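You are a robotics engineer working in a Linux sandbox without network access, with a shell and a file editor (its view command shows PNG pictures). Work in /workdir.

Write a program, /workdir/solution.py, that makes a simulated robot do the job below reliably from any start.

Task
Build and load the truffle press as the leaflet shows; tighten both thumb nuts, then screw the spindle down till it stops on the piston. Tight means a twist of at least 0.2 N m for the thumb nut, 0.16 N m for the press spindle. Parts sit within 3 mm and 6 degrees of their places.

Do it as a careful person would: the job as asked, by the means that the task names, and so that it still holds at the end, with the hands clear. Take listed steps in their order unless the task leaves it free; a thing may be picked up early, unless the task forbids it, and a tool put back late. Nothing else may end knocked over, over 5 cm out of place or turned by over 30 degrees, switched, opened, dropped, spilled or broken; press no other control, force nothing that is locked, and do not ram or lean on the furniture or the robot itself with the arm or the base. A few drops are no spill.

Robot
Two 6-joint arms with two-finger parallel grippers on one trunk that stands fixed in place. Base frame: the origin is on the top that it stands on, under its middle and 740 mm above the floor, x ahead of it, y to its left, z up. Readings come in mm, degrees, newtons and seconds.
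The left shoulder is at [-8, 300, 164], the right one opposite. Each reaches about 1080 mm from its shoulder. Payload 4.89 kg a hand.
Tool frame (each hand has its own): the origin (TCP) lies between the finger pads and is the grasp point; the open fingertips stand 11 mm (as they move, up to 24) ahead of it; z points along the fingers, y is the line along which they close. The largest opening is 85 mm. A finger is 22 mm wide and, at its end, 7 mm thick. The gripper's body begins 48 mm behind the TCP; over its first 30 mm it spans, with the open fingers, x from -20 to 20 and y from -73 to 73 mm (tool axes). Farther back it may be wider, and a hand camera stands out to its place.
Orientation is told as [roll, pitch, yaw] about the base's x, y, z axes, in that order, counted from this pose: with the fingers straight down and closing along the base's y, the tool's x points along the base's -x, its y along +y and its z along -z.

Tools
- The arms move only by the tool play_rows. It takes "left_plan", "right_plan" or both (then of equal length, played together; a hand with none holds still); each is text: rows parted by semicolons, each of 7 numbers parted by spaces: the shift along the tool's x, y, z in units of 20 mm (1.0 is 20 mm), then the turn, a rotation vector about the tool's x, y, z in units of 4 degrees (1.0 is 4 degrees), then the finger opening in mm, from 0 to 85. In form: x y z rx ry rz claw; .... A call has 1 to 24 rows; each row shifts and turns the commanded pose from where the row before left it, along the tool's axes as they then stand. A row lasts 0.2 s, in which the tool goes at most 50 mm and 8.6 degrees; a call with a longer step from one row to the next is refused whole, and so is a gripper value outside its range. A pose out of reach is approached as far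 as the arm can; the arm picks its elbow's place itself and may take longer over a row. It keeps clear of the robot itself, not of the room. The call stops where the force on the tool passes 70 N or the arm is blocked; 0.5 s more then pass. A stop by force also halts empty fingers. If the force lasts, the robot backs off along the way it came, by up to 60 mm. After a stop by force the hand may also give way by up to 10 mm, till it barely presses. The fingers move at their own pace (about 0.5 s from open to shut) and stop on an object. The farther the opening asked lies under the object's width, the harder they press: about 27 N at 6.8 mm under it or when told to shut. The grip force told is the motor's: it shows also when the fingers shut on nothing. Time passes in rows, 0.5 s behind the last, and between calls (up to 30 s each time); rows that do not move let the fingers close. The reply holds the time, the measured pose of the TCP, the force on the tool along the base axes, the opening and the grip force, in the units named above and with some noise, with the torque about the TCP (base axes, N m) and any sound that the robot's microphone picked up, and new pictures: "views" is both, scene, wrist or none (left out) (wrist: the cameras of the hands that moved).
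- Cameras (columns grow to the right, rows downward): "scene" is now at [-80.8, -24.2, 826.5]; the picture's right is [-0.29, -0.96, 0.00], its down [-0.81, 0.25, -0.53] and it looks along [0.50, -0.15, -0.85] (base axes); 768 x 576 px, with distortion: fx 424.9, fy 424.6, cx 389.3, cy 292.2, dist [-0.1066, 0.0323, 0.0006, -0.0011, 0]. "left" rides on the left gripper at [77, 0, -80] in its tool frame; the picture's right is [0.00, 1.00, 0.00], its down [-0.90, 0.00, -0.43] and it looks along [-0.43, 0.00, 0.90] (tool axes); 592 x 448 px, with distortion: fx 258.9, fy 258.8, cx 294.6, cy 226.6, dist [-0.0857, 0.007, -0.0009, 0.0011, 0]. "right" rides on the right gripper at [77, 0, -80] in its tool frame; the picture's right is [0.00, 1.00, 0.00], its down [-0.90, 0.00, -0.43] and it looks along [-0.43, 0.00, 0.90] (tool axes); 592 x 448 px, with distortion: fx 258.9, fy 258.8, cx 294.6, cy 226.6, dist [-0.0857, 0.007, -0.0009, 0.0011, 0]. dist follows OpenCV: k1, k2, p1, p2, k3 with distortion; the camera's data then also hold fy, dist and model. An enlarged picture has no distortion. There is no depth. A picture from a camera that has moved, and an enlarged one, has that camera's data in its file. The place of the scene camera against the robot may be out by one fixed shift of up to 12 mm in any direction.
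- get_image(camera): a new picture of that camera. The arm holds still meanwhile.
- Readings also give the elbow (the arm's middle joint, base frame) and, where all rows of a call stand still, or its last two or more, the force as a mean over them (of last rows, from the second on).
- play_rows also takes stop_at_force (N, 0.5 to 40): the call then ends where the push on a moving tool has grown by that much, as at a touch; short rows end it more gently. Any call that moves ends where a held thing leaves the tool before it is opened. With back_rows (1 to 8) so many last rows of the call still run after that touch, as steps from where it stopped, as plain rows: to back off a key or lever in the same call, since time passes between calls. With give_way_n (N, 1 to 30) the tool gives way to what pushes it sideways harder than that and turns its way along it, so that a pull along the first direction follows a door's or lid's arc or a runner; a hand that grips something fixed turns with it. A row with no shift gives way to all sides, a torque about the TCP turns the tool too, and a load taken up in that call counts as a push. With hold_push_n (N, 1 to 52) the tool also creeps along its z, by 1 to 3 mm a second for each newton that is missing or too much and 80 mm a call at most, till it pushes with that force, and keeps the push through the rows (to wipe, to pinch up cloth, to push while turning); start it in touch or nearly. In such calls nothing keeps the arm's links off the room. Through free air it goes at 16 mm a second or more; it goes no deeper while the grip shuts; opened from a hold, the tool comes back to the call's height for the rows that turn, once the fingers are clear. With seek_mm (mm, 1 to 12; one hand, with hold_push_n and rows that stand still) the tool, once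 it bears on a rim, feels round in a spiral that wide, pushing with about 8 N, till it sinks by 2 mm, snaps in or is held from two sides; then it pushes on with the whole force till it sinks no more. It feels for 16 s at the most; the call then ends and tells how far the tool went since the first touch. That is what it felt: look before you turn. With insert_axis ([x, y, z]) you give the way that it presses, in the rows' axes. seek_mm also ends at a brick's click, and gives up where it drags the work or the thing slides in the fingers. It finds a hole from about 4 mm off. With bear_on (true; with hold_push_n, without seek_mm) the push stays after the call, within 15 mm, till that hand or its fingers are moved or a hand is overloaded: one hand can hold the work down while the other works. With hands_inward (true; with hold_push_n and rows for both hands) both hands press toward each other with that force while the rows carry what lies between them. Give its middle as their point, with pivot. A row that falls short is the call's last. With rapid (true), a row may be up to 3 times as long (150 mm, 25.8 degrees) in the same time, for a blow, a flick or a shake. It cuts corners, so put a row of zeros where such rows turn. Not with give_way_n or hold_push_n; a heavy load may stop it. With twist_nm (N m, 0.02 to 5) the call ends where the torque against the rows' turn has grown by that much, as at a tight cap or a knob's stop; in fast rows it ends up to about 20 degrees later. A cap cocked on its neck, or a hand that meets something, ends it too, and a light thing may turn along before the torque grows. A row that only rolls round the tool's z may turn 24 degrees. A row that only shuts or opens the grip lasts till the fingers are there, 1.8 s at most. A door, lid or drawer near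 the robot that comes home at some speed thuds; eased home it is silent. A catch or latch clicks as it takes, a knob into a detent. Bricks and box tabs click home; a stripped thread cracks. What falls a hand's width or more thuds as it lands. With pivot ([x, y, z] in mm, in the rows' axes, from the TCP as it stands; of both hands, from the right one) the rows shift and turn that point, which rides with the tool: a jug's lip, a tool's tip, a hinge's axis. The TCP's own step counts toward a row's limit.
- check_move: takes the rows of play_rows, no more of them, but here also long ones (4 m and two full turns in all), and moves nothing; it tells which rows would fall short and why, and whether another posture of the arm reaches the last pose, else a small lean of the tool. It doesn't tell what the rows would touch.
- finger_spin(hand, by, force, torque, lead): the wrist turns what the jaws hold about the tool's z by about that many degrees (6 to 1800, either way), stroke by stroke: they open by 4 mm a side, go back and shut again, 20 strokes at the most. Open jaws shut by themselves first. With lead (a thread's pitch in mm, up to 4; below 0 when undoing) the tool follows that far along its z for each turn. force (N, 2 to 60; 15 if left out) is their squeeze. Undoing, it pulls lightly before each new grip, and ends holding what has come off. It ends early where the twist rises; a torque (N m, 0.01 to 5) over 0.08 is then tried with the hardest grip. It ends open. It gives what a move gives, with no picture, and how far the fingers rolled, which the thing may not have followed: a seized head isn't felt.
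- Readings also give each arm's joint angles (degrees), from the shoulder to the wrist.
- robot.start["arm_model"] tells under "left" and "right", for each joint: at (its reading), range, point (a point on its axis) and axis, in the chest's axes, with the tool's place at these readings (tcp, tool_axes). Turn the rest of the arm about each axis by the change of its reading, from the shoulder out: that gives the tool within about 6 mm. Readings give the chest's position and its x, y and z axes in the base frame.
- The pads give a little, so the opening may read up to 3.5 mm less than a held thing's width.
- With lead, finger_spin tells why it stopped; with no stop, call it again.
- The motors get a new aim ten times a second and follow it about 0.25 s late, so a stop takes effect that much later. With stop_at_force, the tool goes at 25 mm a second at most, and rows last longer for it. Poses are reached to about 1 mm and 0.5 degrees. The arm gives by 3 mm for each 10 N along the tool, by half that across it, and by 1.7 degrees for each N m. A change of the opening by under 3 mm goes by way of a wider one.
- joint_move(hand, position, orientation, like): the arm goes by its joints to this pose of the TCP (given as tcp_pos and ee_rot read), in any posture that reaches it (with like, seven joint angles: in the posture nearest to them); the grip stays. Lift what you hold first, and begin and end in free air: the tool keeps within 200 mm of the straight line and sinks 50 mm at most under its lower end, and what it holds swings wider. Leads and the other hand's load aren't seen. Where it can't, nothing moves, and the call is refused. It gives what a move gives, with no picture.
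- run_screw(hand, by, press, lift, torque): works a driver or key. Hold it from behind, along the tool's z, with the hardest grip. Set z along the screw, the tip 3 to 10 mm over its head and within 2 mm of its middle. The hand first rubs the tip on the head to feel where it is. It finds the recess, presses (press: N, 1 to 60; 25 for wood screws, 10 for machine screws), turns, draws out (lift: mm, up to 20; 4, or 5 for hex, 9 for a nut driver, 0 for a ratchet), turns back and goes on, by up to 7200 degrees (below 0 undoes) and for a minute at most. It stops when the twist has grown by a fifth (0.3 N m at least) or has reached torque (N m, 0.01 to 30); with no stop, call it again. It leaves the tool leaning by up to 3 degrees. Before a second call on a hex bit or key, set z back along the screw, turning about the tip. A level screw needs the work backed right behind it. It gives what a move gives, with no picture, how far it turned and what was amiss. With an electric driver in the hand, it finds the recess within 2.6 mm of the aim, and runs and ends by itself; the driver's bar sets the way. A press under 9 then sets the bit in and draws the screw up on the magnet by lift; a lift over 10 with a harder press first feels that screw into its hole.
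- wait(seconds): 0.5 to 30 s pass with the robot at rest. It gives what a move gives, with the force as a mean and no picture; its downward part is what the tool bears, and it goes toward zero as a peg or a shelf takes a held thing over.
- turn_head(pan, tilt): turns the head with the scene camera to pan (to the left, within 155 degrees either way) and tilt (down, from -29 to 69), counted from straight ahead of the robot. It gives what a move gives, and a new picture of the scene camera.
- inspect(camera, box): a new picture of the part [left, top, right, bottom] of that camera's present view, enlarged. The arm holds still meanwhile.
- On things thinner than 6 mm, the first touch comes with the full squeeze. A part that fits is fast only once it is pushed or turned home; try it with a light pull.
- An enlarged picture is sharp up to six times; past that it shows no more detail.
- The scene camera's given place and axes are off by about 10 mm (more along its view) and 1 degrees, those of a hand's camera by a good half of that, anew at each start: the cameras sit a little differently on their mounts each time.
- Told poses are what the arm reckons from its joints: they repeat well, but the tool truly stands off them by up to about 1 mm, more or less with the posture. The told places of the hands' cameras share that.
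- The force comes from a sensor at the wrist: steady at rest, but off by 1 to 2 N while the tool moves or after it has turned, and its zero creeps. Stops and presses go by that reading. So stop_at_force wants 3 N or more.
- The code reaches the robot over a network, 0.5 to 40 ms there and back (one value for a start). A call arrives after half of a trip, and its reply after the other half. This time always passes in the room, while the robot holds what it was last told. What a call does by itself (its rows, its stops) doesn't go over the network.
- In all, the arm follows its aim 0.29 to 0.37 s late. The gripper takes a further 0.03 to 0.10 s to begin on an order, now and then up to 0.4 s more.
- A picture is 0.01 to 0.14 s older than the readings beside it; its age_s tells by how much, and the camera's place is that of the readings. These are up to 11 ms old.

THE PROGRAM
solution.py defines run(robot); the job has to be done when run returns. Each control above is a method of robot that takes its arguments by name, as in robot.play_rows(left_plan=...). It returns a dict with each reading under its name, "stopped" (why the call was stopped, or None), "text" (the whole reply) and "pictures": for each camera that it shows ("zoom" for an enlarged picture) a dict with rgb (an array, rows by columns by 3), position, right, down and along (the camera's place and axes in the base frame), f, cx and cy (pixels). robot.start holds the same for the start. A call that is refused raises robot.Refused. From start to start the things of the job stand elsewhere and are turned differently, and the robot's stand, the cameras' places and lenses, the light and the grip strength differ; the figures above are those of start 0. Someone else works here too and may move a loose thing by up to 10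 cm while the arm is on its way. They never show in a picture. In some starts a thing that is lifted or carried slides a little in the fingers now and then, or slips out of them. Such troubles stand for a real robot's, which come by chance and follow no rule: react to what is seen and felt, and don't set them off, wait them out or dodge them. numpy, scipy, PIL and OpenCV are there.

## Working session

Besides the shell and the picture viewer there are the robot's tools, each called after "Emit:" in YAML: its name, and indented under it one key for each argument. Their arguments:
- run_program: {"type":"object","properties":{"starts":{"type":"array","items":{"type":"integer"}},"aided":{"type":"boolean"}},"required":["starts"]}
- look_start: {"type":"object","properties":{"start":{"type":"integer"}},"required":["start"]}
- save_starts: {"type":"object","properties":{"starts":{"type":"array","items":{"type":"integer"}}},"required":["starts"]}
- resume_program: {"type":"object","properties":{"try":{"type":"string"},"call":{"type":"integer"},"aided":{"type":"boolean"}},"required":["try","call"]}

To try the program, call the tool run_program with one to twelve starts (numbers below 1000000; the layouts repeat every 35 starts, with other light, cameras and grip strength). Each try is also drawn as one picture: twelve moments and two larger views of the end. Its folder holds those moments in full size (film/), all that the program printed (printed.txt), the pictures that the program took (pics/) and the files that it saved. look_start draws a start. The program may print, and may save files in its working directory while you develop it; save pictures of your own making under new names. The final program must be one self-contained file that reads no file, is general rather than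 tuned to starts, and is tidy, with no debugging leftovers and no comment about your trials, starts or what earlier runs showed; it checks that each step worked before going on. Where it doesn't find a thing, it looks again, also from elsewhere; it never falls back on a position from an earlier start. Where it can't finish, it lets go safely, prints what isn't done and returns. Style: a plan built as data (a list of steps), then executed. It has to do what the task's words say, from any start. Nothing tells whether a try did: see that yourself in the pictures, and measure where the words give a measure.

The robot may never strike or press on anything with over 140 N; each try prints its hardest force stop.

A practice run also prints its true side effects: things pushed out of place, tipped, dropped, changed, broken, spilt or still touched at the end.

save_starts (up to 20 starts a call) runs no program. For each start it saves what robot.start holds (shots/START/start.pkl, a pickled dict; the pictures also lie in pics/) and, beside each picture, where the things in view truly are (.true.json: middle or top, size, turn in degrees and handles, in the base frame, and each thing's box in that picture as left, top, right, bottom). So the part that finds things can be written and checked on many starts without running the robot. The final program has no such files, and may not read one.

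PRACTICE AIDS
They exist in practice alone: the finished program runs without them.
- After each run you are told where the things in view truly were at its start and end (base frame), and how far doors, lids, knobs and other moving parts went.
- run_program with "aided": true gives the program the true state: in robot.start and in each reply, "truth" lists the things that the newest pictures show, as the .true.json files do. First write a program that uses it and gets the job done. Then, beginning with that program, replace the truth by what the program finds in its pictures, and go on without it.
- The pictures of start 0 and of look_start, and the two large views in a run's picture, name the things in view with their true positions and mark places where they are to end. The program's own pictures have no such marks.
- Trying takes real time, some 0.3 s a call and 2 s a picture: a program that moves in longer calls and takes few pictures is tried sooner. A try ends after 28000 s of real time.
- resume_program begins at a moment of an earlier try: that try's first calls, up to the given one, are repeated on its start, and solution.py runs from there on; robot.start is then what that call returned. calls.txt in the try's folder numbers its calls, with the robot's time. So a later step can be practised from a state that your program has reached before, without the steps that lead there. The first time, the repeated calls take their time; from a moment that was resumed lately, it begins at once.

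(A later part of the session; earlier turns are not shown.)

```bash
cd /workdir/dev; cat 22_survey.py 24_bench.py 25_reach.py
```

```text
# ---------------------------------------------------------------- finding things on the table

CORNER, CELL, CELLS = np.array([-100.0, -840.0]), 2.0, (440, 560)
WINDOW = 560.0
TALLEST = 280.0


def cells_of(points):
    """The rows and the columns of the cells that these points lie in."""
    cells = np.clip(np.round((points[..., :2] - CORNER) / CELL).astype(int), 0, np.subtract(CELLS, 1))
    return cells[..., 0], cells[..., 1]


def silhouette(view, things, margin):
    """1 where the picture shows one of these things, with a margin in pixels; else 0."""
    mask = np.zeros(view.size[::-1], np.float32)
    for thing in things:
        for piece in thing.shape.pieces:
            points = apply(thing.pose, piece)
            rays = points - origin(view.pose)
            points = points[rays @ view.pose[:3, 2] > np.maximum(0.3 * length(rays), 25)]
            if len(points):
                cv2.fillConvexPoly(mask, cv2.convexHull(np.round(view.project(points)).astype(np.int32)), 1.0)
    return cv2.dilate(mask, np.ones((2 * margin + 1,) * 2))


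def tints(image):
    """Colours in the form of COLOURS, with the wood's not yet taken off."""
    red, green, blue = np.moveaxis(np.log(image + 3), -1, 0)
    return np.stack([red - green, blue - green, green], -1)


def wood_tint(views):
    """The colour of the table: the middle one of all that the views show in front of the arm."""
    points = np.mgrid[150:580:8, -500:0:8, 0:1].reshape(3, -1).T
    colours = []
    for view in views:
        pixels = view.project(points)
        colours.append(sample(view.image, pixels[None])[0][view.inside(pixels)])
    return np.median(tints(np.vstack(colours)), 0)


def likeness(tint, colour):
    """From 0 to 1, how much each of these tints is like the colour."""
    spread = (0.09, 0.11, 0.8 if colour == "wood" else 0.55)
    return np.exp(-0.5 * (((tint - np.float32(COLOURS[colour])) / np.float32(spread)) ** 2).sum(-1))


@lru_cache(maxsize=None)
def top_faces(shape, tilt):
    """Points well inside the faces that show from above when the shape lies tipped by that much."""
    pose = resting(shape, tilt, 0)
    line, back = np.arange(-shape.radius, shape.radius, 1.5), inverse(pose)
    points = np.stack(np.broadcast_arrays(line[:, None], line, 2 * shape.radius), -1)
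    for _ in range(30):
        gap = shape.distance(apply(back, points))
        points[..., 2] -= np.clip(gap, 0, 30)
    height = np.where(gap < 0.3, points[..., 2], -99)
    even = ndimage.maximum_filter(height, 3) - ndimage.minimum_filter(height, 3) < 4
    return apply(back, thinned(points[even & (height > 0)], 37))


def resting(shape, tilt, yaw):
    """The pose of a shape that is tipped over by `tilt` and rests with its middle above the origin."""
    pose = turn(z=yaw) @ turn(x=tilt) @ shift(*-shape.middle)
    return shift(z=-apply(pose, shape.skin)[:, 2].min()) @ pose


class Overhead:
    """A view redrawn as if from straight above: a level at any height is a scaled copy of it."""

    def __init__(self, view, wood):
        self.view, self.eye = view, origin(view.pose)
        line = np.arange(-WINDOW, WINDOW, CELL)
        points = np.stack(np.broadcast_arrays(line[:, None] + self.eye[0], line + self.eye[1], 0.0), -1)
        self.pixels, rays = np.float32(view.project(points)), unit(points - self.eye)
        seen = 1 - sample(silhouette(view, view.in_the_way, 7), self.pixels)
        seen *= view.inside(self.pixels, 7) & (rays @ view.pose[:3, 2] > 0.5) & (rays[..., 2] < -0.56)
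        picture = sample(view.image, self.pixels)
        self.tint = np.float32(tints(picture) - wood)
        self.layers = {"seen": seen, "edges": edge_field(picture, 0.8) * seen[..., None]}

    def mark_colour(self, colour):
        """Adds the layer of the likeness to this colour."""
        self.layers["colour"] = likeness(self.tint, colour) * self.layers["seen"]

    def mark_open(self, things):
        """Adds the layer of those rays that meet nothing but the table or these things."""
        known = sample(silhouette(self.view, things, 3), self.pixels) > 0.5
        self.layers["open"] = ((likeness(self.tint, "wood") > 0.4) | known) * self.layers["seen"]

    def level(self, layer, height):
        """A layer as it would lie at that height."""
        scale = self.eye[2] / (self.eye[2] - height)
        x, y = ((CORNER - self.eye[:2]) * scale + WINDOW) / CELL
        return cv2.warpAffine(self.layers[layer], np.array([[scale, 0, y], [0, scale, x]]), CELLS[::-1],
                              flags=cv2.INTER_LINEAR | cv2.WARP_INVERSE_MAP)


class Survey:
    """Several views of the table, joined level by level."""

    def __init__(self, views):
        wood = wood_tint(views)
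        self.overheads = [Overhead(view, wood) for view in views]
        self.shares = {}

    def total(self, layer, height):
        return sum(view.level(layer, height) for view in self.overheads)

    def share(self, layer, height):
        """What the views agree on at this height, as a list of channels."""
        height = 2 * round(height / 2)
        if (layer, height) not in self.shares:
            count = self.total("seen", height) + 1
            self.shares[layer, height] = [channel / count for channel in cv2.split(self.total(layer, height))]
        return self.shares[layer, height]

    def gathered(self, layer, points, weights):
        """For each cell, the weighted mean of a layer at these points round it."""
        cells = np.round(points[:, :2] / CELL).astype(int)
        rim = np.abs(cells).max()
        rows, columns = np.subtract(CELLS, 2 * rim)
        total = np.zeros((rows, columns), np.float32)
        for (i, j), height, factors in zip(cells + rim, points[:, 2], weights / len(points)):
            for channel, factor in zip(self.share(layer, height), factors):
                cv2.scaleAdd(channel[i:i + rows, j:j + columns], factor, total, total)
        return np.pad(total, rim)

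    def likely(self, kind, tilt, count):
        """The few best poses for such a thing at this tilt, by its edges and its colour: (score, thing)."""
        shape, eye = SHAPES[kind], 600 * UP
        thing = Thing(shape, resting(shape, tilt, 0), kind)
        points, tangents = facing_edges(thing, eye)
        level = np.abs(tangents @ thing.pose[2, :3]) < 0.7
        edges = thinned(np.c_[points, tangents][level & ~hidden(apply(thing.pose, points), eye, [thing])], 71)
        yaws = range(0, 360, 6) if tilt % 180 else range(0, 180, 5) if kind in LONG else [0]
        faces, self.shares = top_faces(shape, tilt), {}
        for overhead in self.overheads:
            overhead.mark_colour(shape.colour)
        best, best_yaw = np.zeros(CELLS, np.float32), np.zeros(CELLS)
        for yaw in yaws:
            pose = resting(shape, tilt, yaw)
            x, y = unit(edges[:, 3:] @ pose[:2, :3].T).T
            lines = self.gathered("edges", apply(pose, edges[:, :3]), np.c_[x * x - y * y, -2 * x * y])
            colour = self.gathered("colour", apply(pose, faces), np.ones((len(faces), 1)))
            score = np.sqrt(np.maximum(lines, 0) * colour)
            best_yaw[score > best] = yaw
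            best = np.maximum(best, score)
        found = []
        for _ in range(count):
            _, score, _, (j, i) = cv2.minMaxLoc(best)
            found.append((score, thing.at(shift(*CORNER + CELL * np.array([i, j])) @ resting(shape, tilt, best_yaw[i, j]))))
            cv2.circle(best, (j, i), 10, 0.0, -1)
        return found

    def skyline(self, things):
        """How high things other than these may stand in each cell."""
        for overhead in self.overheads:
            overhead.mark_open(things)
        heights = np.full(CELLS, TALLEST, np.float32)
        for height in np.arange(TALLEST - 10, -1, -10):
            heights[self.total("open", height) > np.maximum(0.45 * self.total("seen", height), 0.9)] = height
        return cv2.dilate(cv2.medianBlur(heights, 3), np.ones((5, 5)))


def with_surroundings(heights):
    """Fills in what lies round the wood: leaflets that lean back beyond it, and low things beside it."""
    free = heights < 15
    beyond = np.cumsum(free[::-1], 0)[::-1] == 0
    heights = np.where(beyond, 20 + 2.3 * CELL * np.cumsum(beyond, 0), heights)
    beside = CELL * ndimage.minimum_filter1d(free.sum(0), 9) < 150
    return np.float32(np.where(beside, np.minimum(heights, 90), heights))


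# ---------------------------------------------------------------- what is known of the table

# For each kind: how many there are, the least merit of a true find, and the tilts it can rest at, the usual one first.
KINDS = {
    "cup": (1, 0.22, (0, 90, 180)), "holder": (1, 0.25, (0, 180)), "die": (1, 0.16, (0, 180)),
    "barrel": (1, 0.21, (0, 90, 180)), "roll": (1, 0.11, (0, 90)), "piston": (1, 0.26, (0, 90, 128, 180)),
    "crossbar": (1, 0.15, (0, 90, 180)), "nut": (2, 0.15, (0, 90, 180)), "spindle": (1, 0.065, (77, 180)),
    "stand": (1, 0.2, (0,))}
ON_TABLE = (10, 10, 0, 0, 0, 10)


def freedom(thing):
    """How far, in its own axes, a thing that lies loose may be from a rough pose."""
    if on_its_side(thing):
        return 5, 1.5, 5, 6, 6, 0
    return (5, 5, 3, 8, 8, 0) if thing.kind == "roll" else (5, 5, 0, 0, 0, 5 * (thing.kind in LONG))


def best_views(views, thing, count):
    return sorted(views, key=lambda view: -unit(thing.middle - origin(view.pose)) @ (view.pose[:3, 2] - UP))[:count]


def overlap(thing, others):
    return any(other.distance(thinned(thing.skin, 200)).min() < -3 for other in others
               if length(other.middle - thing.middle) < other.shape.radius + thing.shape.radius)


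class Bench:
    """The job's things as last seen, a skyline of everything else, and what has failed so far."""

    def __init__(self):
        self.things, self.heights = [], np.zeros(CELLS, np.float32)
        self.doubted_things, self.shunned_poses, self.kept_clear = [], [], []

    def find(self, kind, seated):
        return [thing for thing in self.things if thing.kind == kind and thing.seated == seated]

    def but(self, thing):
        return [other for other in self.things if other is not thing]

    def without(self, things):
        """The bench as it would be with these things gone."""
        emptied = copy.copy(self)
        emptied.things = [thing for thing in self.things if thing not in things]
        return emptied

    @property
    def loose_parts(self):
        return [thing for thing in self.things if thing.kind in GRIPS and not thing.seated]

    @property
    def press(self):
        return [thing for thing in self.things if thing.seated]

    @property
    def frame(self):
        return self.find("frame", True)[0]

    def set_frame(self, pose):
        """Puts the frame at that pose, and all that is in it."""
        if not self.things:
            self.things = [Thing(SHAPES["frame"], pose, "frame")]
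            self.things[0].seated = True
        if abs(wrap(heading(pose) - heading(self.frame.pose))) > 90:
            pose = pose @ turn(z=180)
        change = pose @ inverse(self.frame.pose)
        for thing in self.press:
            thing.pose = change @ thing.pose

    def take_in(self, views):
        """Finds the frame and every loose thing anew."""
        self.things, first = self.press, not views[0].camera.calibrated
        if first:
            self.calibrate_by_frame(views)
        survey = Survey(views)
        fits = []
        for pose in [self.frame.pose] + [thing.pose for _, thing in survey.likely("frame", 0, 2)]:
            self.set_frame(pose)
            fits.append(fit(best_views(views, self.frame, 5), self.frame, ON_TABLE, self.but(self.frame), reaches=(4, 2, 1)))
        self.set_frame(max(fits, key=lambda found: found.support).pose)
        self.gather(survey, views, lambda tilts: tilts[:1])
        self.gather(survey, views, lambda tilts: tilts[1:])
        if first:
            views[0].camera.calibrated = self.calibrate(views, 0) > 5
        self.heights = with_surroundings(survey.skyline(self.things))

    def missing(self, kind):
        return KINDS[kind][0] - sum(thing.kind == kind for thing in self.things)

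    def gather(self, survey, views, some):
        """Adds the things that are still missing, at some of their tilts, the surest finds first."""
        finds = []
        for kind, (_, least, tilts) in KINDS.items():
            for tilt in some(tilts) if self.missing(kind) else ():
                for score, thing in survey.likely(kind, tilt, self.missing(kind) + 3):
                    if score > least and not overlap(thing, self.things + ROBOT_FEET):
                        found = fit(best_views(views, thing, 4), thing, freedom(thing), self.press,
                                    thing.pose @ thing.shape.belly, reaches=(3, 1.6, 1))
                        finds.append((score * found.support * self.trust(thing.at(found.pose)), thing.at(found.pose)))
        for merit, thing in sorted(finds, key=lambda entry: -entry[0]):
            if merit > KINDS[thing.kind][1] and self.missing(thing.kind) and not overlap(thing, self.things):
                self.things.append(thing)

    def trust(self, thing):
        """Less than 1 where a close look has already failed to show such a thing."""
        return 0.7 ** sum(other.kind == thing.kind and length(other.middle - thing.middle) < 8
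                          for other in self.doubted_things)

    def calibrate_by_frame(self, views):
        """Closes in on the frame's place and the camera's error together, from one likely place after another."""
        self.things, guesses = self.press, [guess.pose for _, guess in Survey(views).likely("frame", 0, 5)]
        for pose in guesses:
            views[0].camera.error = np.zeros(6)
            self.set_frame(pose)
            if all(self.calibrate(views, span) for span in (36, 18, 8)):
                return
        self.set_frame(guesses[0])
        raise Trouble("the frame is not to be seen")

    def calibrate(self, views, span):
        """Finds how the camera truly sits from the things that stand flat, each sought `span` mm round its place.

        Tells how many things it went by.
        """
        sightings, spacing = [], max(span / 9, 2.0)
        spread = np.maximum(ON_TABLE, (span, span, span, span / 12, span / 12, 0))
        for thing in self.things:
            if thing.kind == "frame" or not thing.seated and lean(thing.pose) < 0.1 and thing.kind != "roll":
                fits = [fit([view], thing, spread, self.but(thing), reaches=(spacing, 1.2, 0.8),
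                            start=search(view, thing, (span, span, 0.8 * span, 0, 0, span / 4), spacing).pose)
                        for view in best_views(views, thing, 8)]
                marks = [found.marks[0] for found in fits if found.support > 0.35]
                if len(marks) > 1:
                    sightings.append((thing, marks))
        if not sightings:
            return 0
        poses = calibrate(views[0].camera, [(thing.pose, marks) for thing, marks in sightings])
        for (thing, _), pose in zip(sightings, poses):
            if thing.seated:
                self.set_frame(pose)
            else:
                thing.pose = pose
        return len(sightings)

    def skyline(self, points):
        return self.heights[cells_of(points)]

    def block(self, thing):
        """Notes that something unseen stands where this thing would."""
        self.heights[cells_of(thing.skin)] = np.maximum(self.heights[cells_of(thing.skin)], 60)

    def gaps(self, thing):
        """For each cell of the table, how far it is to anything other than this thing."""
        free = np.uint8(self.heights < 15)
        for other in self.but(thing) + ROBOT_FEET + self.kept_clear:
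            for piece in other.shape.pieces:
                cv2.fillConvexPoly(free, cv2.convexHull(np.int32(np.c_[cells_of(apply(other.pose, piece))[::-1]])), 0)
        return CELL * cv2.distanceTransform(free, cv2.DIST_L2, 5)

# ---------------------------------------------------------------- the right arm's build

SHOULDER_HEIGHT, UPPER_ARM, FOREARM, SIDESTEP, WRIST, HAND = 164.0, 425.0, 392.0, 134.0, 100.0, 242.0


def wrist_turn(swing, pitch, bend, roll):
    return turn(z=swing) @ turn(y=pitch) @ turn(x=90 - bend) @ turn(z=-roll) @ FINGERS_DOWN


def posture(pose):
    """A tool pose as swing of the arm, reach of the wrist, height of the TCP and three wrist angles.

    Straight lines in these numbers lead round the arm's foot and keep the wrist within its ranges.
    """
    x, y, _ = origin(pose) - HAND * pose[:3, 2] - FOOT
    reach = np.sqrt(max(x * x + y * y - SIDESTEP ** 2, 0.0))
    swing = np.degrees(np.arctan2(y, x) - np.arctan2(SIDESTEP, reach))
    out, side, up = (turn(z=-swing) @ pose)[:3, 2]
    pitch, bend = np.degrees(np.arctan2(-out, -up)), np.degrees(np.arccos(np.clip(side, -1, 1)))
    roll = heading(inverse(wrist_turn(swing, pitch, bend, 0)) @ pose)
    return np.array([swing, reach, pose[2, 3], pitch, bend, roll])


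def tool_pose(numbers):
    swing, reach, height, pitch, bend, roll = numbers
    pose = wrist_turn(swing, pitch, bend, roll)
    pose[:3, 3] = FOOT + apply(turn(z=swing), [reach, SIDESTEP, 0]) + HAND * pose[:3, 2]
    pose[2, 3] = height
    return pose


def limbs(pose):
    """The joint angles for a tool pose, and the arm's pieces as ends and radii of capsules."""
    swing, reach, height, pitch, bend, roll = posture(pose)
    level = height - HAND * pose[2, 2]
    link = np.array([np.cos(np.radians(pitch)), 0, -np.sin(np.radians(pitch))])
    shoulder, wrist = np.array([0, 0, SHOULDER_HEIGHT]), np.array([reach, 0, level]) - WRIST * link
    span = length(wrist - shoulder)
    fold = np.arccos(np.clip((span ** 2 - UPPER_ARM ** 2 - FOREARM ** 2) / (2 * UPPER_ARM * FOREARM), -1, 1))
    rise = (np.arctan2(wrist[0], wrist[2] - SHOULDER_HEIGHT)
            - np.arctan2(FOREARM * np.sin(fold), UPPER_ARM + FOREARM * np.cos(fold)))
    elbow = shoulder + UPPER_ARM * np.array([np.sin(rise), 0, np.cos(rise)])
    side, fingers = np.array([0.0, 1.0, 0.0]), (turn(z=-swing) @ pose)[:3, 2]
    centre = wrist + WRIST * link + SIDESTEP * side
    ends = np.array([
        [[0, 0, 0], shoulder],
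        [shoulder, shoulder + 150 * side],
        [shoulder + 138 * side, elbow + 138 * side],
        [elbow + 7 * side, wrist + 7 * side],
        [wrist, wrist + SIDESTEP * side],
        [wrist + SIDESTEP * side - 15 * link, centre],
        [centre - 15 * fingers, centre + 105 * fingers]])
    rise, fold = np.degrees([rise, fold])
    joints = np.array([swing, rise, fold, rise + fold - pitch, bend, roll])
    return joints, FOOT + apply(turn(z=swing), ends)


def sweep(a, b):
    """Poses half a row apart that lead from a to b round the arm's foot."""
    first, last = posture(a), posture(b)
    rough = [tool_pose(numbers) for numbers in np.linspace(first, last, 9)]
    changes = np.array([difference(p, q) for p, q in zip(rough, rough[1:])])
    count = int(np.ceil(8 * max(length(changes[:, :3]).max() / 45, length(changes[:, 3:]).max() / 8, 0.01)))
    return [tool_pose(numbers) for numbers in np.linspace(first, last, 2 * count + 1)[1:-1]] + [b]
```

```bash
cd /workdir/dev; cat 26_plan.py 30_arm.py
```

```text
# ---------------------------------------------------------------- choosing grasps and ways

LIMB_RADII = np.array([75.0, 84.0, 58.0, 48.0, 46.0, 46.0, 46.0])
HEAD_POLE = np.array([[0.0, 0.0, 0.0], [-60.0, 0.0, 820.0]])
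PARKED_ARM = np.array([[120.0, 270.0, 164.0], [95.0, 285.0, 590.0]])

# How each part is held to be put in: its width there, and the height of the fingertips over its foot.
GRIPS = {"cup": (56, 11), "holder": (62, 4), "die": (33, 10.5), "barrel": (50, 58), "roll": (38, 47),
         "piston": (22, 14), "crossbar": (30, 2.5), "nut": (27.6, 4), "spindle": (47, 79)}

# How far short of a grasp the hand stops to look.
HOVER = 75.0

Hold = namedtuple("Hold", "width held cost")
Grasp = namedtuple("Grasp", "cost hold tool opening")


def off_line(points, ends):
    """The least distance of the points from the line between two ends."""
    way = ends[1] - ends[0]
    return length(points - ends[0] - np.clip((points - ends[0]) @ way / (way @ way), 0, 1)[:, None] * way).min()


def under_shoulder(tool):
    return length(tool[:2, 3] - FOOT[:2]) < 190


def backed(tool, by):
    """The tool drawn back from the table: straight up, or along the fingers where the shoulder is in the way of that."""
    return tool @ shift(z=-by) if under_shoulder(tool) else shift(z=by) @ tool


def margins(tool):
    """How far the arm is from each of its limits at this pose, in degrees or the like."""
    (swing, rise, fold, wrist, bend, roll), ends = limbs(tool)
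    skin, outer = apply(tool, gripper(60).skin[::5]), np.linspace(ends[2:, 0], ends[2:, 1], 12).reshape(-1, 3)
    angles = [158 - fold, (fold - 12) / 3, 160 - abs(swing), rise + 80, wrist + 55, 68 - abs(bend - 90), 171 - abs(roll)]
    gaps = [off_line(skin, ends[0]) - 78, off_line(skin, ends[1]) - 84, off_line(skin, ends[2]) - 80,
            off_line(skin, ends[3]) - 48, off_line(skin, HEAD_POLE) - 60, off_line(outer, HEAD_POLE) - 110,
            off_line(outer, PARKED_ARM) - 150]
    return np.r_[angles, np.divide(gaps, (3, 4, 4, 4, 4, 4, 4))]


def strain(tool):
    """0 for a pose that the arm takes with ease, more near its limits, infinite past them."""
    left = margins(tool)
    return np.maximum(6 - left, 0).sum() / 2 if left.min() > 0 else np.inf


def clearance(points, radii, things):
    """The least gap, counted up to 30 mm, between balls round the points and the things."""
    least, radii = 30.0, np.broadcast_to(radii, len(points))
    for thing in things:
        near = length(points - thing.middle) < thing.shape.radius + radii + least
        if near.any():
            least = min(least, (thing.distance(points[near]) - radii[near]).min())
    return least


def room(tool, points, things):
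    """The least gap of the arm, and of these points that ride on the tool, to the things and to the table."""
    ends = limbs(tool)[1]
    ends[1] += 10 * UP
    middles, radii = np.linspace(ends[1:, 0], ends[1:, 1], 16).reshape(-1, 3), np.tile(LIMB_RADII[1:], 16)
    behind = apply(tool, points[points[:, 2] < -25])
    return min(clearance(apply(tool, points), 0.0, things), clearance(middles, radii, things),
               (middles[:, 2] - radii).min() - 10, behind[:, 2].min(initial=99) - 3)


def risk(bench, tool, points):
    """How much of the wrist, and of these points that ride on the tool, lies where something unknown may stand."""
    def share(placed):
        under = (bench.skyline(placed) > placed[:, 2] + 1) & (length(placed[:, :2] - FOOT[:2]) > 140)
        return np.clip(placed[under, 2] / 60, 0.5, 3).sum() / 15
    ends, underside = limbs(tool)[1][3:], np.vstack([around(8), (around(8) - UP) / 1.4, -UP])
    wrist = np.linspace(ends[:, 0], ends[:, 1], 6).reshape(-1, 1, 3)[1:] + 54 * underside
    return share(apply(tool, points)) + 20 * share(wrist.reshape(-1, 3))


def pose_cost(bench, tool, opening, thing):
    """How awkward it is to have the hand there, at this thing."""
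    cost = strain(tool)
    if cost < np.inf:
        skin = gripper(round(opening)).skin
        gap, doubt = room(tool, skin, bench.but(thing)), risk(bench, tool, skin)
        if gap > 0.5 and (gap < 12 or under_shoulder(tool)):
            gap = min(gap, *(room(backed(tool, by), skin, bench.but(thing)) for by in np.linspace(25, HOVER, 3)))
        cost += np.inf if gap < 0.5 or doubt > 50 else (8 / gap) ** 2 + 6 * np.log1p(doubt / 3) + doubt / 2
        cost += 8 * sum(length(pose[:2, 3] - tool[:2, 3]) < 25 and length(difference(pose, tool)[3:]) < 25
                        for pose in bench.shunned_poses)
    return cost


def scrape(tool, thing):
    """How deep the thing, gripped with the tool there, would go into the shoulder as it is lifted past."""
    lifted = backed(tool, HOVER)
    level = apply(lifted @ inverse(tool), thing.skin) * [1, 1, 0] + SHOULDER_HEIGHT * UP
    return max(LIMB_RADII[1] + 6 - off_line(level, limbs(lifted)[1][1]), 0)


def fits_round(thing, tool, width):
    """Whether the fingers can shut to this width with nothing else of the hand touching the thing."""
    return clearance(hand(tool, width + 2).skin, 0.0, [thing]) > 0


def upright_holds(kind):
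    width, tip = GRIPS[kind]
    return [(0.0, Hold(width, inverse(shift(z=tip + tip_ahead(width)) @ FINGERS_DOWN), 0.0))]


@lru_cache(maxsize=None)
def leaning_holds(kind, tilt):
    """Ways to grip across a round stretch of a thing that rests at this tilt: (place of that axis, hold).

    An upright hand is best, except for a thing that has to be turned over.
    """
    shape, holds = SHAPES[kind], []
    tubes = shape.solids[shape.solids[:, 4] > 0]
    stretches = tubes[tubes[:, 4] == 6] if kind == "frame" else tubes[tubes[:, 4] > 10]
    for x, _, _, _, radius, _, low, high in stretches:
        core = Thing(Shape(tubes[tubes[:, 0] == x] - [x, 0, 0, 0, 0, 0, 0, 0]), resting(shape, tilt, 0))
        for slant, side in itertools.product(range(-70, 71, 10), (90, -90) if tilt % 180 else (90,)):
            hold = best_hold(core, 2 * radius, low, high, turn(x=slant) @ turn(z=side) @ FINGERS_DOWN)
            if hold:
                awkward = (70 - abs(slant)) / 3 if tilt == 180 else abs(slant) / 12
                holds.append((x, hold._replace(cost=hold.cost + awkward + abs(x) / 8)))
    return holds


def best_hold(thing, width, low, high, attitude):
    """Places the pads, at this attitude of the tool, over as much of the stretch from low to high as they can."""
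    tip = tip_ahead(width)
    axis = apply(thing.pose, np.arange(low + 0.5, high)[:, None] * UP)
    places = axis.mean(0) + np.mgrid[-50:51:2, 0:1, -70:41:2].reshape(3, -1).T @ attitude[:3, :3].T
    lowest = min(hand(attitude, opening).skin[:, 2].min() for opening in (width, min(width + 22, 85)))
    places = places[places[:, 2] + lowest > 2]
    local = (axis - places[:, None]) @ attitude[:3, :3]
    touch = ((np.abs(local[..., 0]) < 9.5) & (np.abs(local[..., 2] - tip + 18.5) < 17)).sum(1)
    costs = 15 / np.clip(touch, 1e-3, 24) + length(local - [0, 0, tip - 12]).min(1) / 10 + length(local.mean(1)) / 100
    for i in np.argsort(costs)[:150]:
        tool = shift(*places[i]) @ attitude
        if touch[i] >= 3 and fits_round(thing, tool, width):
            return Hold(width, inverse(tool) @ thing.pose, costs[i])
    return None


def any_holds(thing):
    """All holds on a thing as it rests; right by the arm's foot, also those with the very tips of the fingers."""
    tilts = KINDS[thing.kind][2] if thing.kind in KINDS else (0,)
    holds = leaning_holds(thing.kind, min(tilts, key=lambda tilt: abs(tilt - lean(thing.pose))))
    if on_its_side(thing) or length(thing.middle[:2] - FOOT[:2]) > 125:
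        return holds
    return holds + [(x, Hold(width, held @ shift(*7 * unit(held[2, :3] * [1, 1, 0])), cost + 1))
                    for x, (width, held, cost) in holds if abs(held[2, 2]) < 0.9]


def working_holds(thing):
    """The holds by which a thing, as it rests, can go straight into the press."""
    if standing(thing):
        return upright_holds(thing.kind)
    if thing.kind != "spindle" or not on_its_side(thing):
        return []
    return [(x, hold._replace(cost=hold.cost + lean(hold.held @ FINGERS_DOWN) / 8 + 15 * (hold.held[0, 3] < 0)))
            for x, hold in leaning_holds("spindle", 77)]


def grasps(bench, thing, holds):
    """These holds from every side that the thing allows, the best first.

    The heavy frame stays upright only if the fingers close along the line of its posts.
    """
    found = []
    for (x, hold), spin in itertools.product(holds, [0] if on_its_side(thing) else range(0, 360, 10)):
        tool = thing.pose @ shift(x) @ turn(z=spin) @ inverse(hold.held)
        if thing.kind in LONG:
            hold = hold._replace(held=inverse(tool) @ thing.pose)
            if thing.kind == "frame" and (abs(hold.held[1, 0]) < 0.98 or room(tool, thing.skin[:0], [thing]) < 6):
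                continue
            if not fits_round(thing, tool, hold.width):
                continue
        for play, extra in ((22, 0), (11, 3)):
            opening = min(hold.width + play, 85)
            cost = pose_cost(bench, tool, opening, thing)
            if cost < np.inf:
                found.append(Grasp(hold.cost + cost + extra + scrape(tool, thing) * (not thing.seated), hold, tool, opening))
            if cost < 5 or strain(tool) == np.inf:
                break
    return sorted(found, key=lambda grasp: grasp.cost)


def release_opening(hold):
    return min(hold.width + 10, 85)


def ranked_goals(bench, thing, hold, goals):
    """Of the goals (cost, pose of the thing), those that can be reached with this hold, the best first."""
    costs = [(cost + pose_cost(bench, pose @ inverse(hold.held), release_opening(hold), thing), pose)
             for cost, pose in goals]
    return sorted((entry for entry in costs if entry[0] < np.inf), key=lambda entry: entry[0])


def laden(hold, thing):
    """Points on the hand and on the thing that it holds, in the tool frame."""
    return np.vstack([gripper(round(hold.width)).skin, apply(hold.held, thing.shape.skin)])


def carries(bench, thing, holds, goals_for):
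    """Grasps from which the thing can be brought to one of the goals, the best first."""
    ranked, pairs = {}, []
    for grasp in grasps(bench, thing, holds):
        if len(pairs) > 30:
            break
        key = grasp.hold.held.tobytes()
        if key not in ranked:
            ranked[key] = ranked_goals(bench, thing, grasp.hold, goals_for(grasp.hold))
        pairs += [(grasp.cost + cost, grasp) for cost, _ in ranked[key][:1]]
    return [grasp for _, grasp in sorted(pairs, key=lambda pair: pair[0])]


def blockers(bench, thing, holds):
    """The loose parts that are in the way of the best of these holds on the thing."""
    others = bench.without([thing]).loose_parts
    for _, _, tool, opening in grasps(bench.without(others), thing, holds)[:1]:
        skin = gripper(round(opening)).skin
        return [other for other in others for by in (0, HOVER)
                if room(backed(tool, by), skin, [other]) < min(8, room(backed(tool, by), skin, []))]
    return []


def free_spots(gaps):
    """The most open places of the table that the hand reaches with ease."""
    spots = np.mgrid[150:640:10, -760:120:10, 0:1].reshape(3, -1).T.astype(float)
    spots = spots[(np.abs(length(spots - FOOT) - 450) < 150) & (length(spots) > 220)]
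    return spots[np.argsort(-gaps[cells_of(spots)])[:500]]


def rest_tilts(thing):
    """The tilts at which to put a thing down: as it belongs, or at least nearer to that than it lies."""
    if thing.kind == "spindle":
        return (77, 95, 115) if lean(thing.pose) > 130 else (77,)
    if thing.kind == "barrel" and lean(thing.pose) > 130:
        return (90,)
    return [tilt for tilt in (0, 20, 35, 50, 60, 70, 80, 90) if tilt <= max(lean(thing.pose) - 60, 0)]


def table_goals(gaps, thing, hold):
    """For each way that this hold lets the thing be put down, the best place on the open table: (cost, pose).

    A thing that is being turned over may be let go a little above the table, to leave room for the hand.
    """
    goals, spots, tilts = [], free_spots(gaps), rest_tilts(thing)
    for tilt in {side * tilt for tilt in tilts for side in (1, -1)}:
        pose = turn(*tilt * hold.held[1, :3]) @ shift(*-thing.shape.middle)
        pose = shift(z=-apply(pose, thing.shape.skin)[:, 2].min()) @ pose
        skin = hand(pose @ inverse(hold.held), release_opening(hold)).skin
        fall = np.clip(9 - skin[:, 2].min(), 0, 35) * (lean(thing.pose) > 160 and abs(tilt) < 90)
        points = np.vstack([thing.at(pose).skin, skin])
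        points = points[points[:, 2] < 50]
        footprint = points[np.r_[np.unique(points[:, :2] // 9, axis=0, return_index=True)[1],
                                 cv2.convexHull(np.float32(points[:, :2]), returnPoints=False)[:, 0]]]
        for yaw in range(0, 360, 20):
            gap = gaps[cells_of(spots[:, None] + apply(turn(z=yaw), footprint))].min(1)
            costs = (25 / np.clip(gap, 1, 55)) ** 2 + length(spots - thing.middle) / 300
            if gap[costs.argmin()] > 7:
                place = shift(*spots[costs.argmin()] + fall * UP)
                goals.append((costs.min() + (abs(tilt) - tilts[0] + fall / 2) / 3, place @ turn(z=yaw) @ pose))
    return goals


def in_reach(pose):
    """Whether the hand can come straight down on a press that stands there, and the shoulder can swing past it."""
    middle, *posts = length(apply(pose, [[x, 0, 0] for x in (0, *POSTS)]) - FOOT)
    return 285 < middle < 740 and min(posts) > 244


def frame_path(bench):
    """The best straight way for the frame to come within reach: the frame along it, and the loose parts in it."""
    frame, found = bench.frame, []
    gaps, plate = bench.without(bench.loose_parts).gaps(frame), frame.skin[frame.skin[:, 2] < 1]
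    for direction, far in itertools.product(around(36), range(30, 300, 10)):
        shifts = np.linspace(0.2, 1, 5)[:, None] * far * direction
        gap = gaps[cells_of(plate + shifts[:, None])].min()
        if gap > 5 and in_reach(shift(*shifts[-1]) @ frame.pose):
            path = [frame.at(shift(*by) @ frame.pose) for by in shifts]
            parts = [part for part in bench.loose_parts if clearance(thinned(part.skin, 80), 0.0, path) < 14]
            cramped = max(320 - length(path[-1].middle[:2] - FOOT[:2]), 0) / 30 + (15 / gap) ** 2
            found.append((far / 100 + len(parts) + cramped, path, parts))
    if not found:
        raise Trouble("there is no room to move the frame")
    return min(found, key=lambda entry: entry[0])[1:]


def can_lead(bench, grasp, path):
    """Whether the arm, with this grasp on the frame, keeps clear of everything along that path."""
    tools = [frame.pose @ inverse(grasp.hold.held) for frame in path]
    return all(pose_cost(bench, tool, grasp.opening, bench.frame) < np.inf and room(tool, frame.skin[:0], [frame]) > 6
               for tool, frame in zip(tools, path))


def raised(pose, height):
    return shift(z=max(height - pose[2, 3], 0)) @ pose


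def ways(bench, start, goal, points, things):
    """Clear ways from start to goal for these points on the tool, the lowest first: rows up, and rows across and down."""
    least_room, least_margins = min(3, room(start, points[:0], things) - 1), np.minimum(margins(start) - 2, 0)

    def clear(tool):
        placed = apply(tool, points)
        return ((margins(tool) > least_margins).all() and placed[:, 2].min() > 70 and off_line(placed, limbs(tool)[1][1]) > 78
                and risk(bench, shift(z=-10) @ tool, points) < 0.3
                and clearance(placed, 0.0, things) > 12 and room(tool, points[:0], things) > least_room)
    top = max(start[2, 3], goal[2, 3])
    for height in np.r_[np.arange(top, 520, 20), np.arange(start[2, 3], top - 10, 20)]:
        first, last = raised(start, height), raised(goal, height)
        if clear(last) and strain(last) < np.inf:
            swing, _, _, _, _, roll = (posture(first) + posture(last)) / 2
            detour = tool_pose([swing, 400, height, 0, 90, roll])
            for across in (sweep(first, last), sweep(first, detour) + sweep(detour, last)):
                if all(map(clear, across)):
                    rise = between(start, first, 35) if height > start[2, 3] else []
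                    yield rise, across[1::2] + [last] + between(last, goal, 35)

# ---------------------------------------------------------------- moving

class Arm:
    """One arm: keeps count of its commanded pose and of its latest readings."""

    def __init__(self, robot, side):
        self.robot, self.side = robot, side
        self.read(robot.start)
        self.aim, self.claw = self.pose, min(self.opening, 85)
        self.lens = robot.start["pictures"][side]
        self.camera = Camera(self.lens, self.pose)

    def read(self, reply):
        attitude = np.eye(4)
        attitude[:3, :3] = Rotation.from_euler("xyz", reply[self.side + "_ee_rot"], degrees=True).as_matrix()
        self.pose = shift(*reply[self.side + "_tcp_pos"]) @ attitude @ FINGERS_DOWN
        self.opening = max(reply[self.side + "_opening"], 0.0)
        return reply

    def rows(self, poses):
        changes = [difference(a, b) / [20, 20, 20, 4, 4, 4] for a, b in zip([self.aim] + poses, poses)]
        return {self.side + "_plan": "; ".join(" ".join(f"{value:.5f}" for value in (*change, self.claw))
                                               for change in changes)}

    def ask(self, control, **arguments):
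        try:
            return getattr(self.robot, control)(**arguments)
        except self.robot.Refused as refusal:
            raise Trouble(f"the robot refused {control}: {refusal}") from None

    def reaches(self, poses):
        try:
            return "fall short" not in self.ask("check_move", **self.rows(list(thinned(np.array(poses), 24))))["text"]
        except Trouble:
            return False

    def can_move(self, goal):
        return self.reaches(between(self.aim, goal, 6))

    def play(self, poses, **options):
        """Runs through the poses, a row each; tells why it was stopped, if it was."""
        for first in range(0, len(poses), 24):
            part = poses[first:first + 24]
            reply = self.read(self.ask("play_rows", **self.rows(part), **options))
            stopped = reply["stopped"] or ("out of reach" if "out of reach" in reply["text"] else None)
            self.aim = self.pose if stopped or {"hold_push_n", "twist_nm"} & set(options) else part[-1]
            if stopped and "left the tool" in stopped:
                raise Trouble("what the hand held has slipped out")
            if stopped:
                return stopped
        return None

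    def follow(self, poses, rest=3):
        """Goes through free air and comes to rest."""
        stopped = self.play(poses + poses[-1:] * rest)
        if stopped:
            raise Trouble(f"the {self.side} arm was stopped: {stopped}")
        self.aim = self.aim @ step(0.3 * difference(self.aim, self.pose) * (rest >= 3))

    def move(self, goal, most=45.0, rest=3):
        self.follow(between(self.aim, goal, most), rest)

    def feel(self, goal, most, force):
        """Goes slowly to the goal, or till it touches."""
        return self.play(between(self.aim, goal, most) + [goal], stop_at_force=force)

    def settle(self, goal):
        """Takes up what the joints' friction leaves of a move; it comes from above each time."""
        for _ in range(3):
            if length(origin(self.pose)[:2] - origin(goal)[:2]) < 0.45 and length(difference(self.pose, goal)[3:]) < 0.4:
                break
            self.aim = self.pose
            self.play([shift(z=4) @ goal, shift(z=2) @ goal, goal, goal])

    def grip(self, opening):
        self.claw = opening
        self.play([self.aim] * 2)

    def seek(self):
        """Bears down lightly and feels round for the hole."""
        self.play([self.aim] * 2, hold_push_n=10, seek_mm=2.5, insert_axis=(-self.aim[2, :3]).tolist())

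    def spin(self, by, pitch, torque):
        """Turns what lies between the fingers along its thread; tells how far, and whether the twist rose to the torque."""
        reply = self.read(self.ask("finger_spin", hand=self.side, by=by, force=15, torque=torque, lead=pitch))
        self.aim, self.claw = self.pose, min(self.opening, 85)
        return abs(reply["fingers rolled"]), "torque" in (reply["stopped"] or "")

    def meets_twist(self, torque):
        """Turns slowly on by a few degrees; tells whether the twist grew by that much."""
        return "torque" in (self.play(between(self.aim, self.aim @ turn(z=6), most_turn=0.251), twist_nm=torque) or "")

    def view(self, picture):
        return View(picture, self.camera, self.pose, [hand(self.pose, min(self.opening, 85))])

    def look(self):
        return self.view(self.ask("get_image", camera=self.side)["pictures"][self.side])

    def zoom(self, points, margin):
        """An enlarged picture of the part of the view that holds these points, with a margin in mm."""
        whole = self.view(self.lens)
        pixels = np.clip(whole.project(points), 0, whole.size)
        low, high = pixels.min(0), pixels.max(0)
        half = whole.size * np.clip(((high - low + 2 * margin / whole.scale(points.mean(0))) / whole.size).max(), 1 / 6, 1) / 2
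        middle = np.clip((low + high) / 2, half, whole.size - half)
        box = [int(round(value)) for value in (*(middle - half), *(middle + half))]
        return self.view(self.ask("inspect", camera=self.side, box=box)["pictures"]["zoom"])
```

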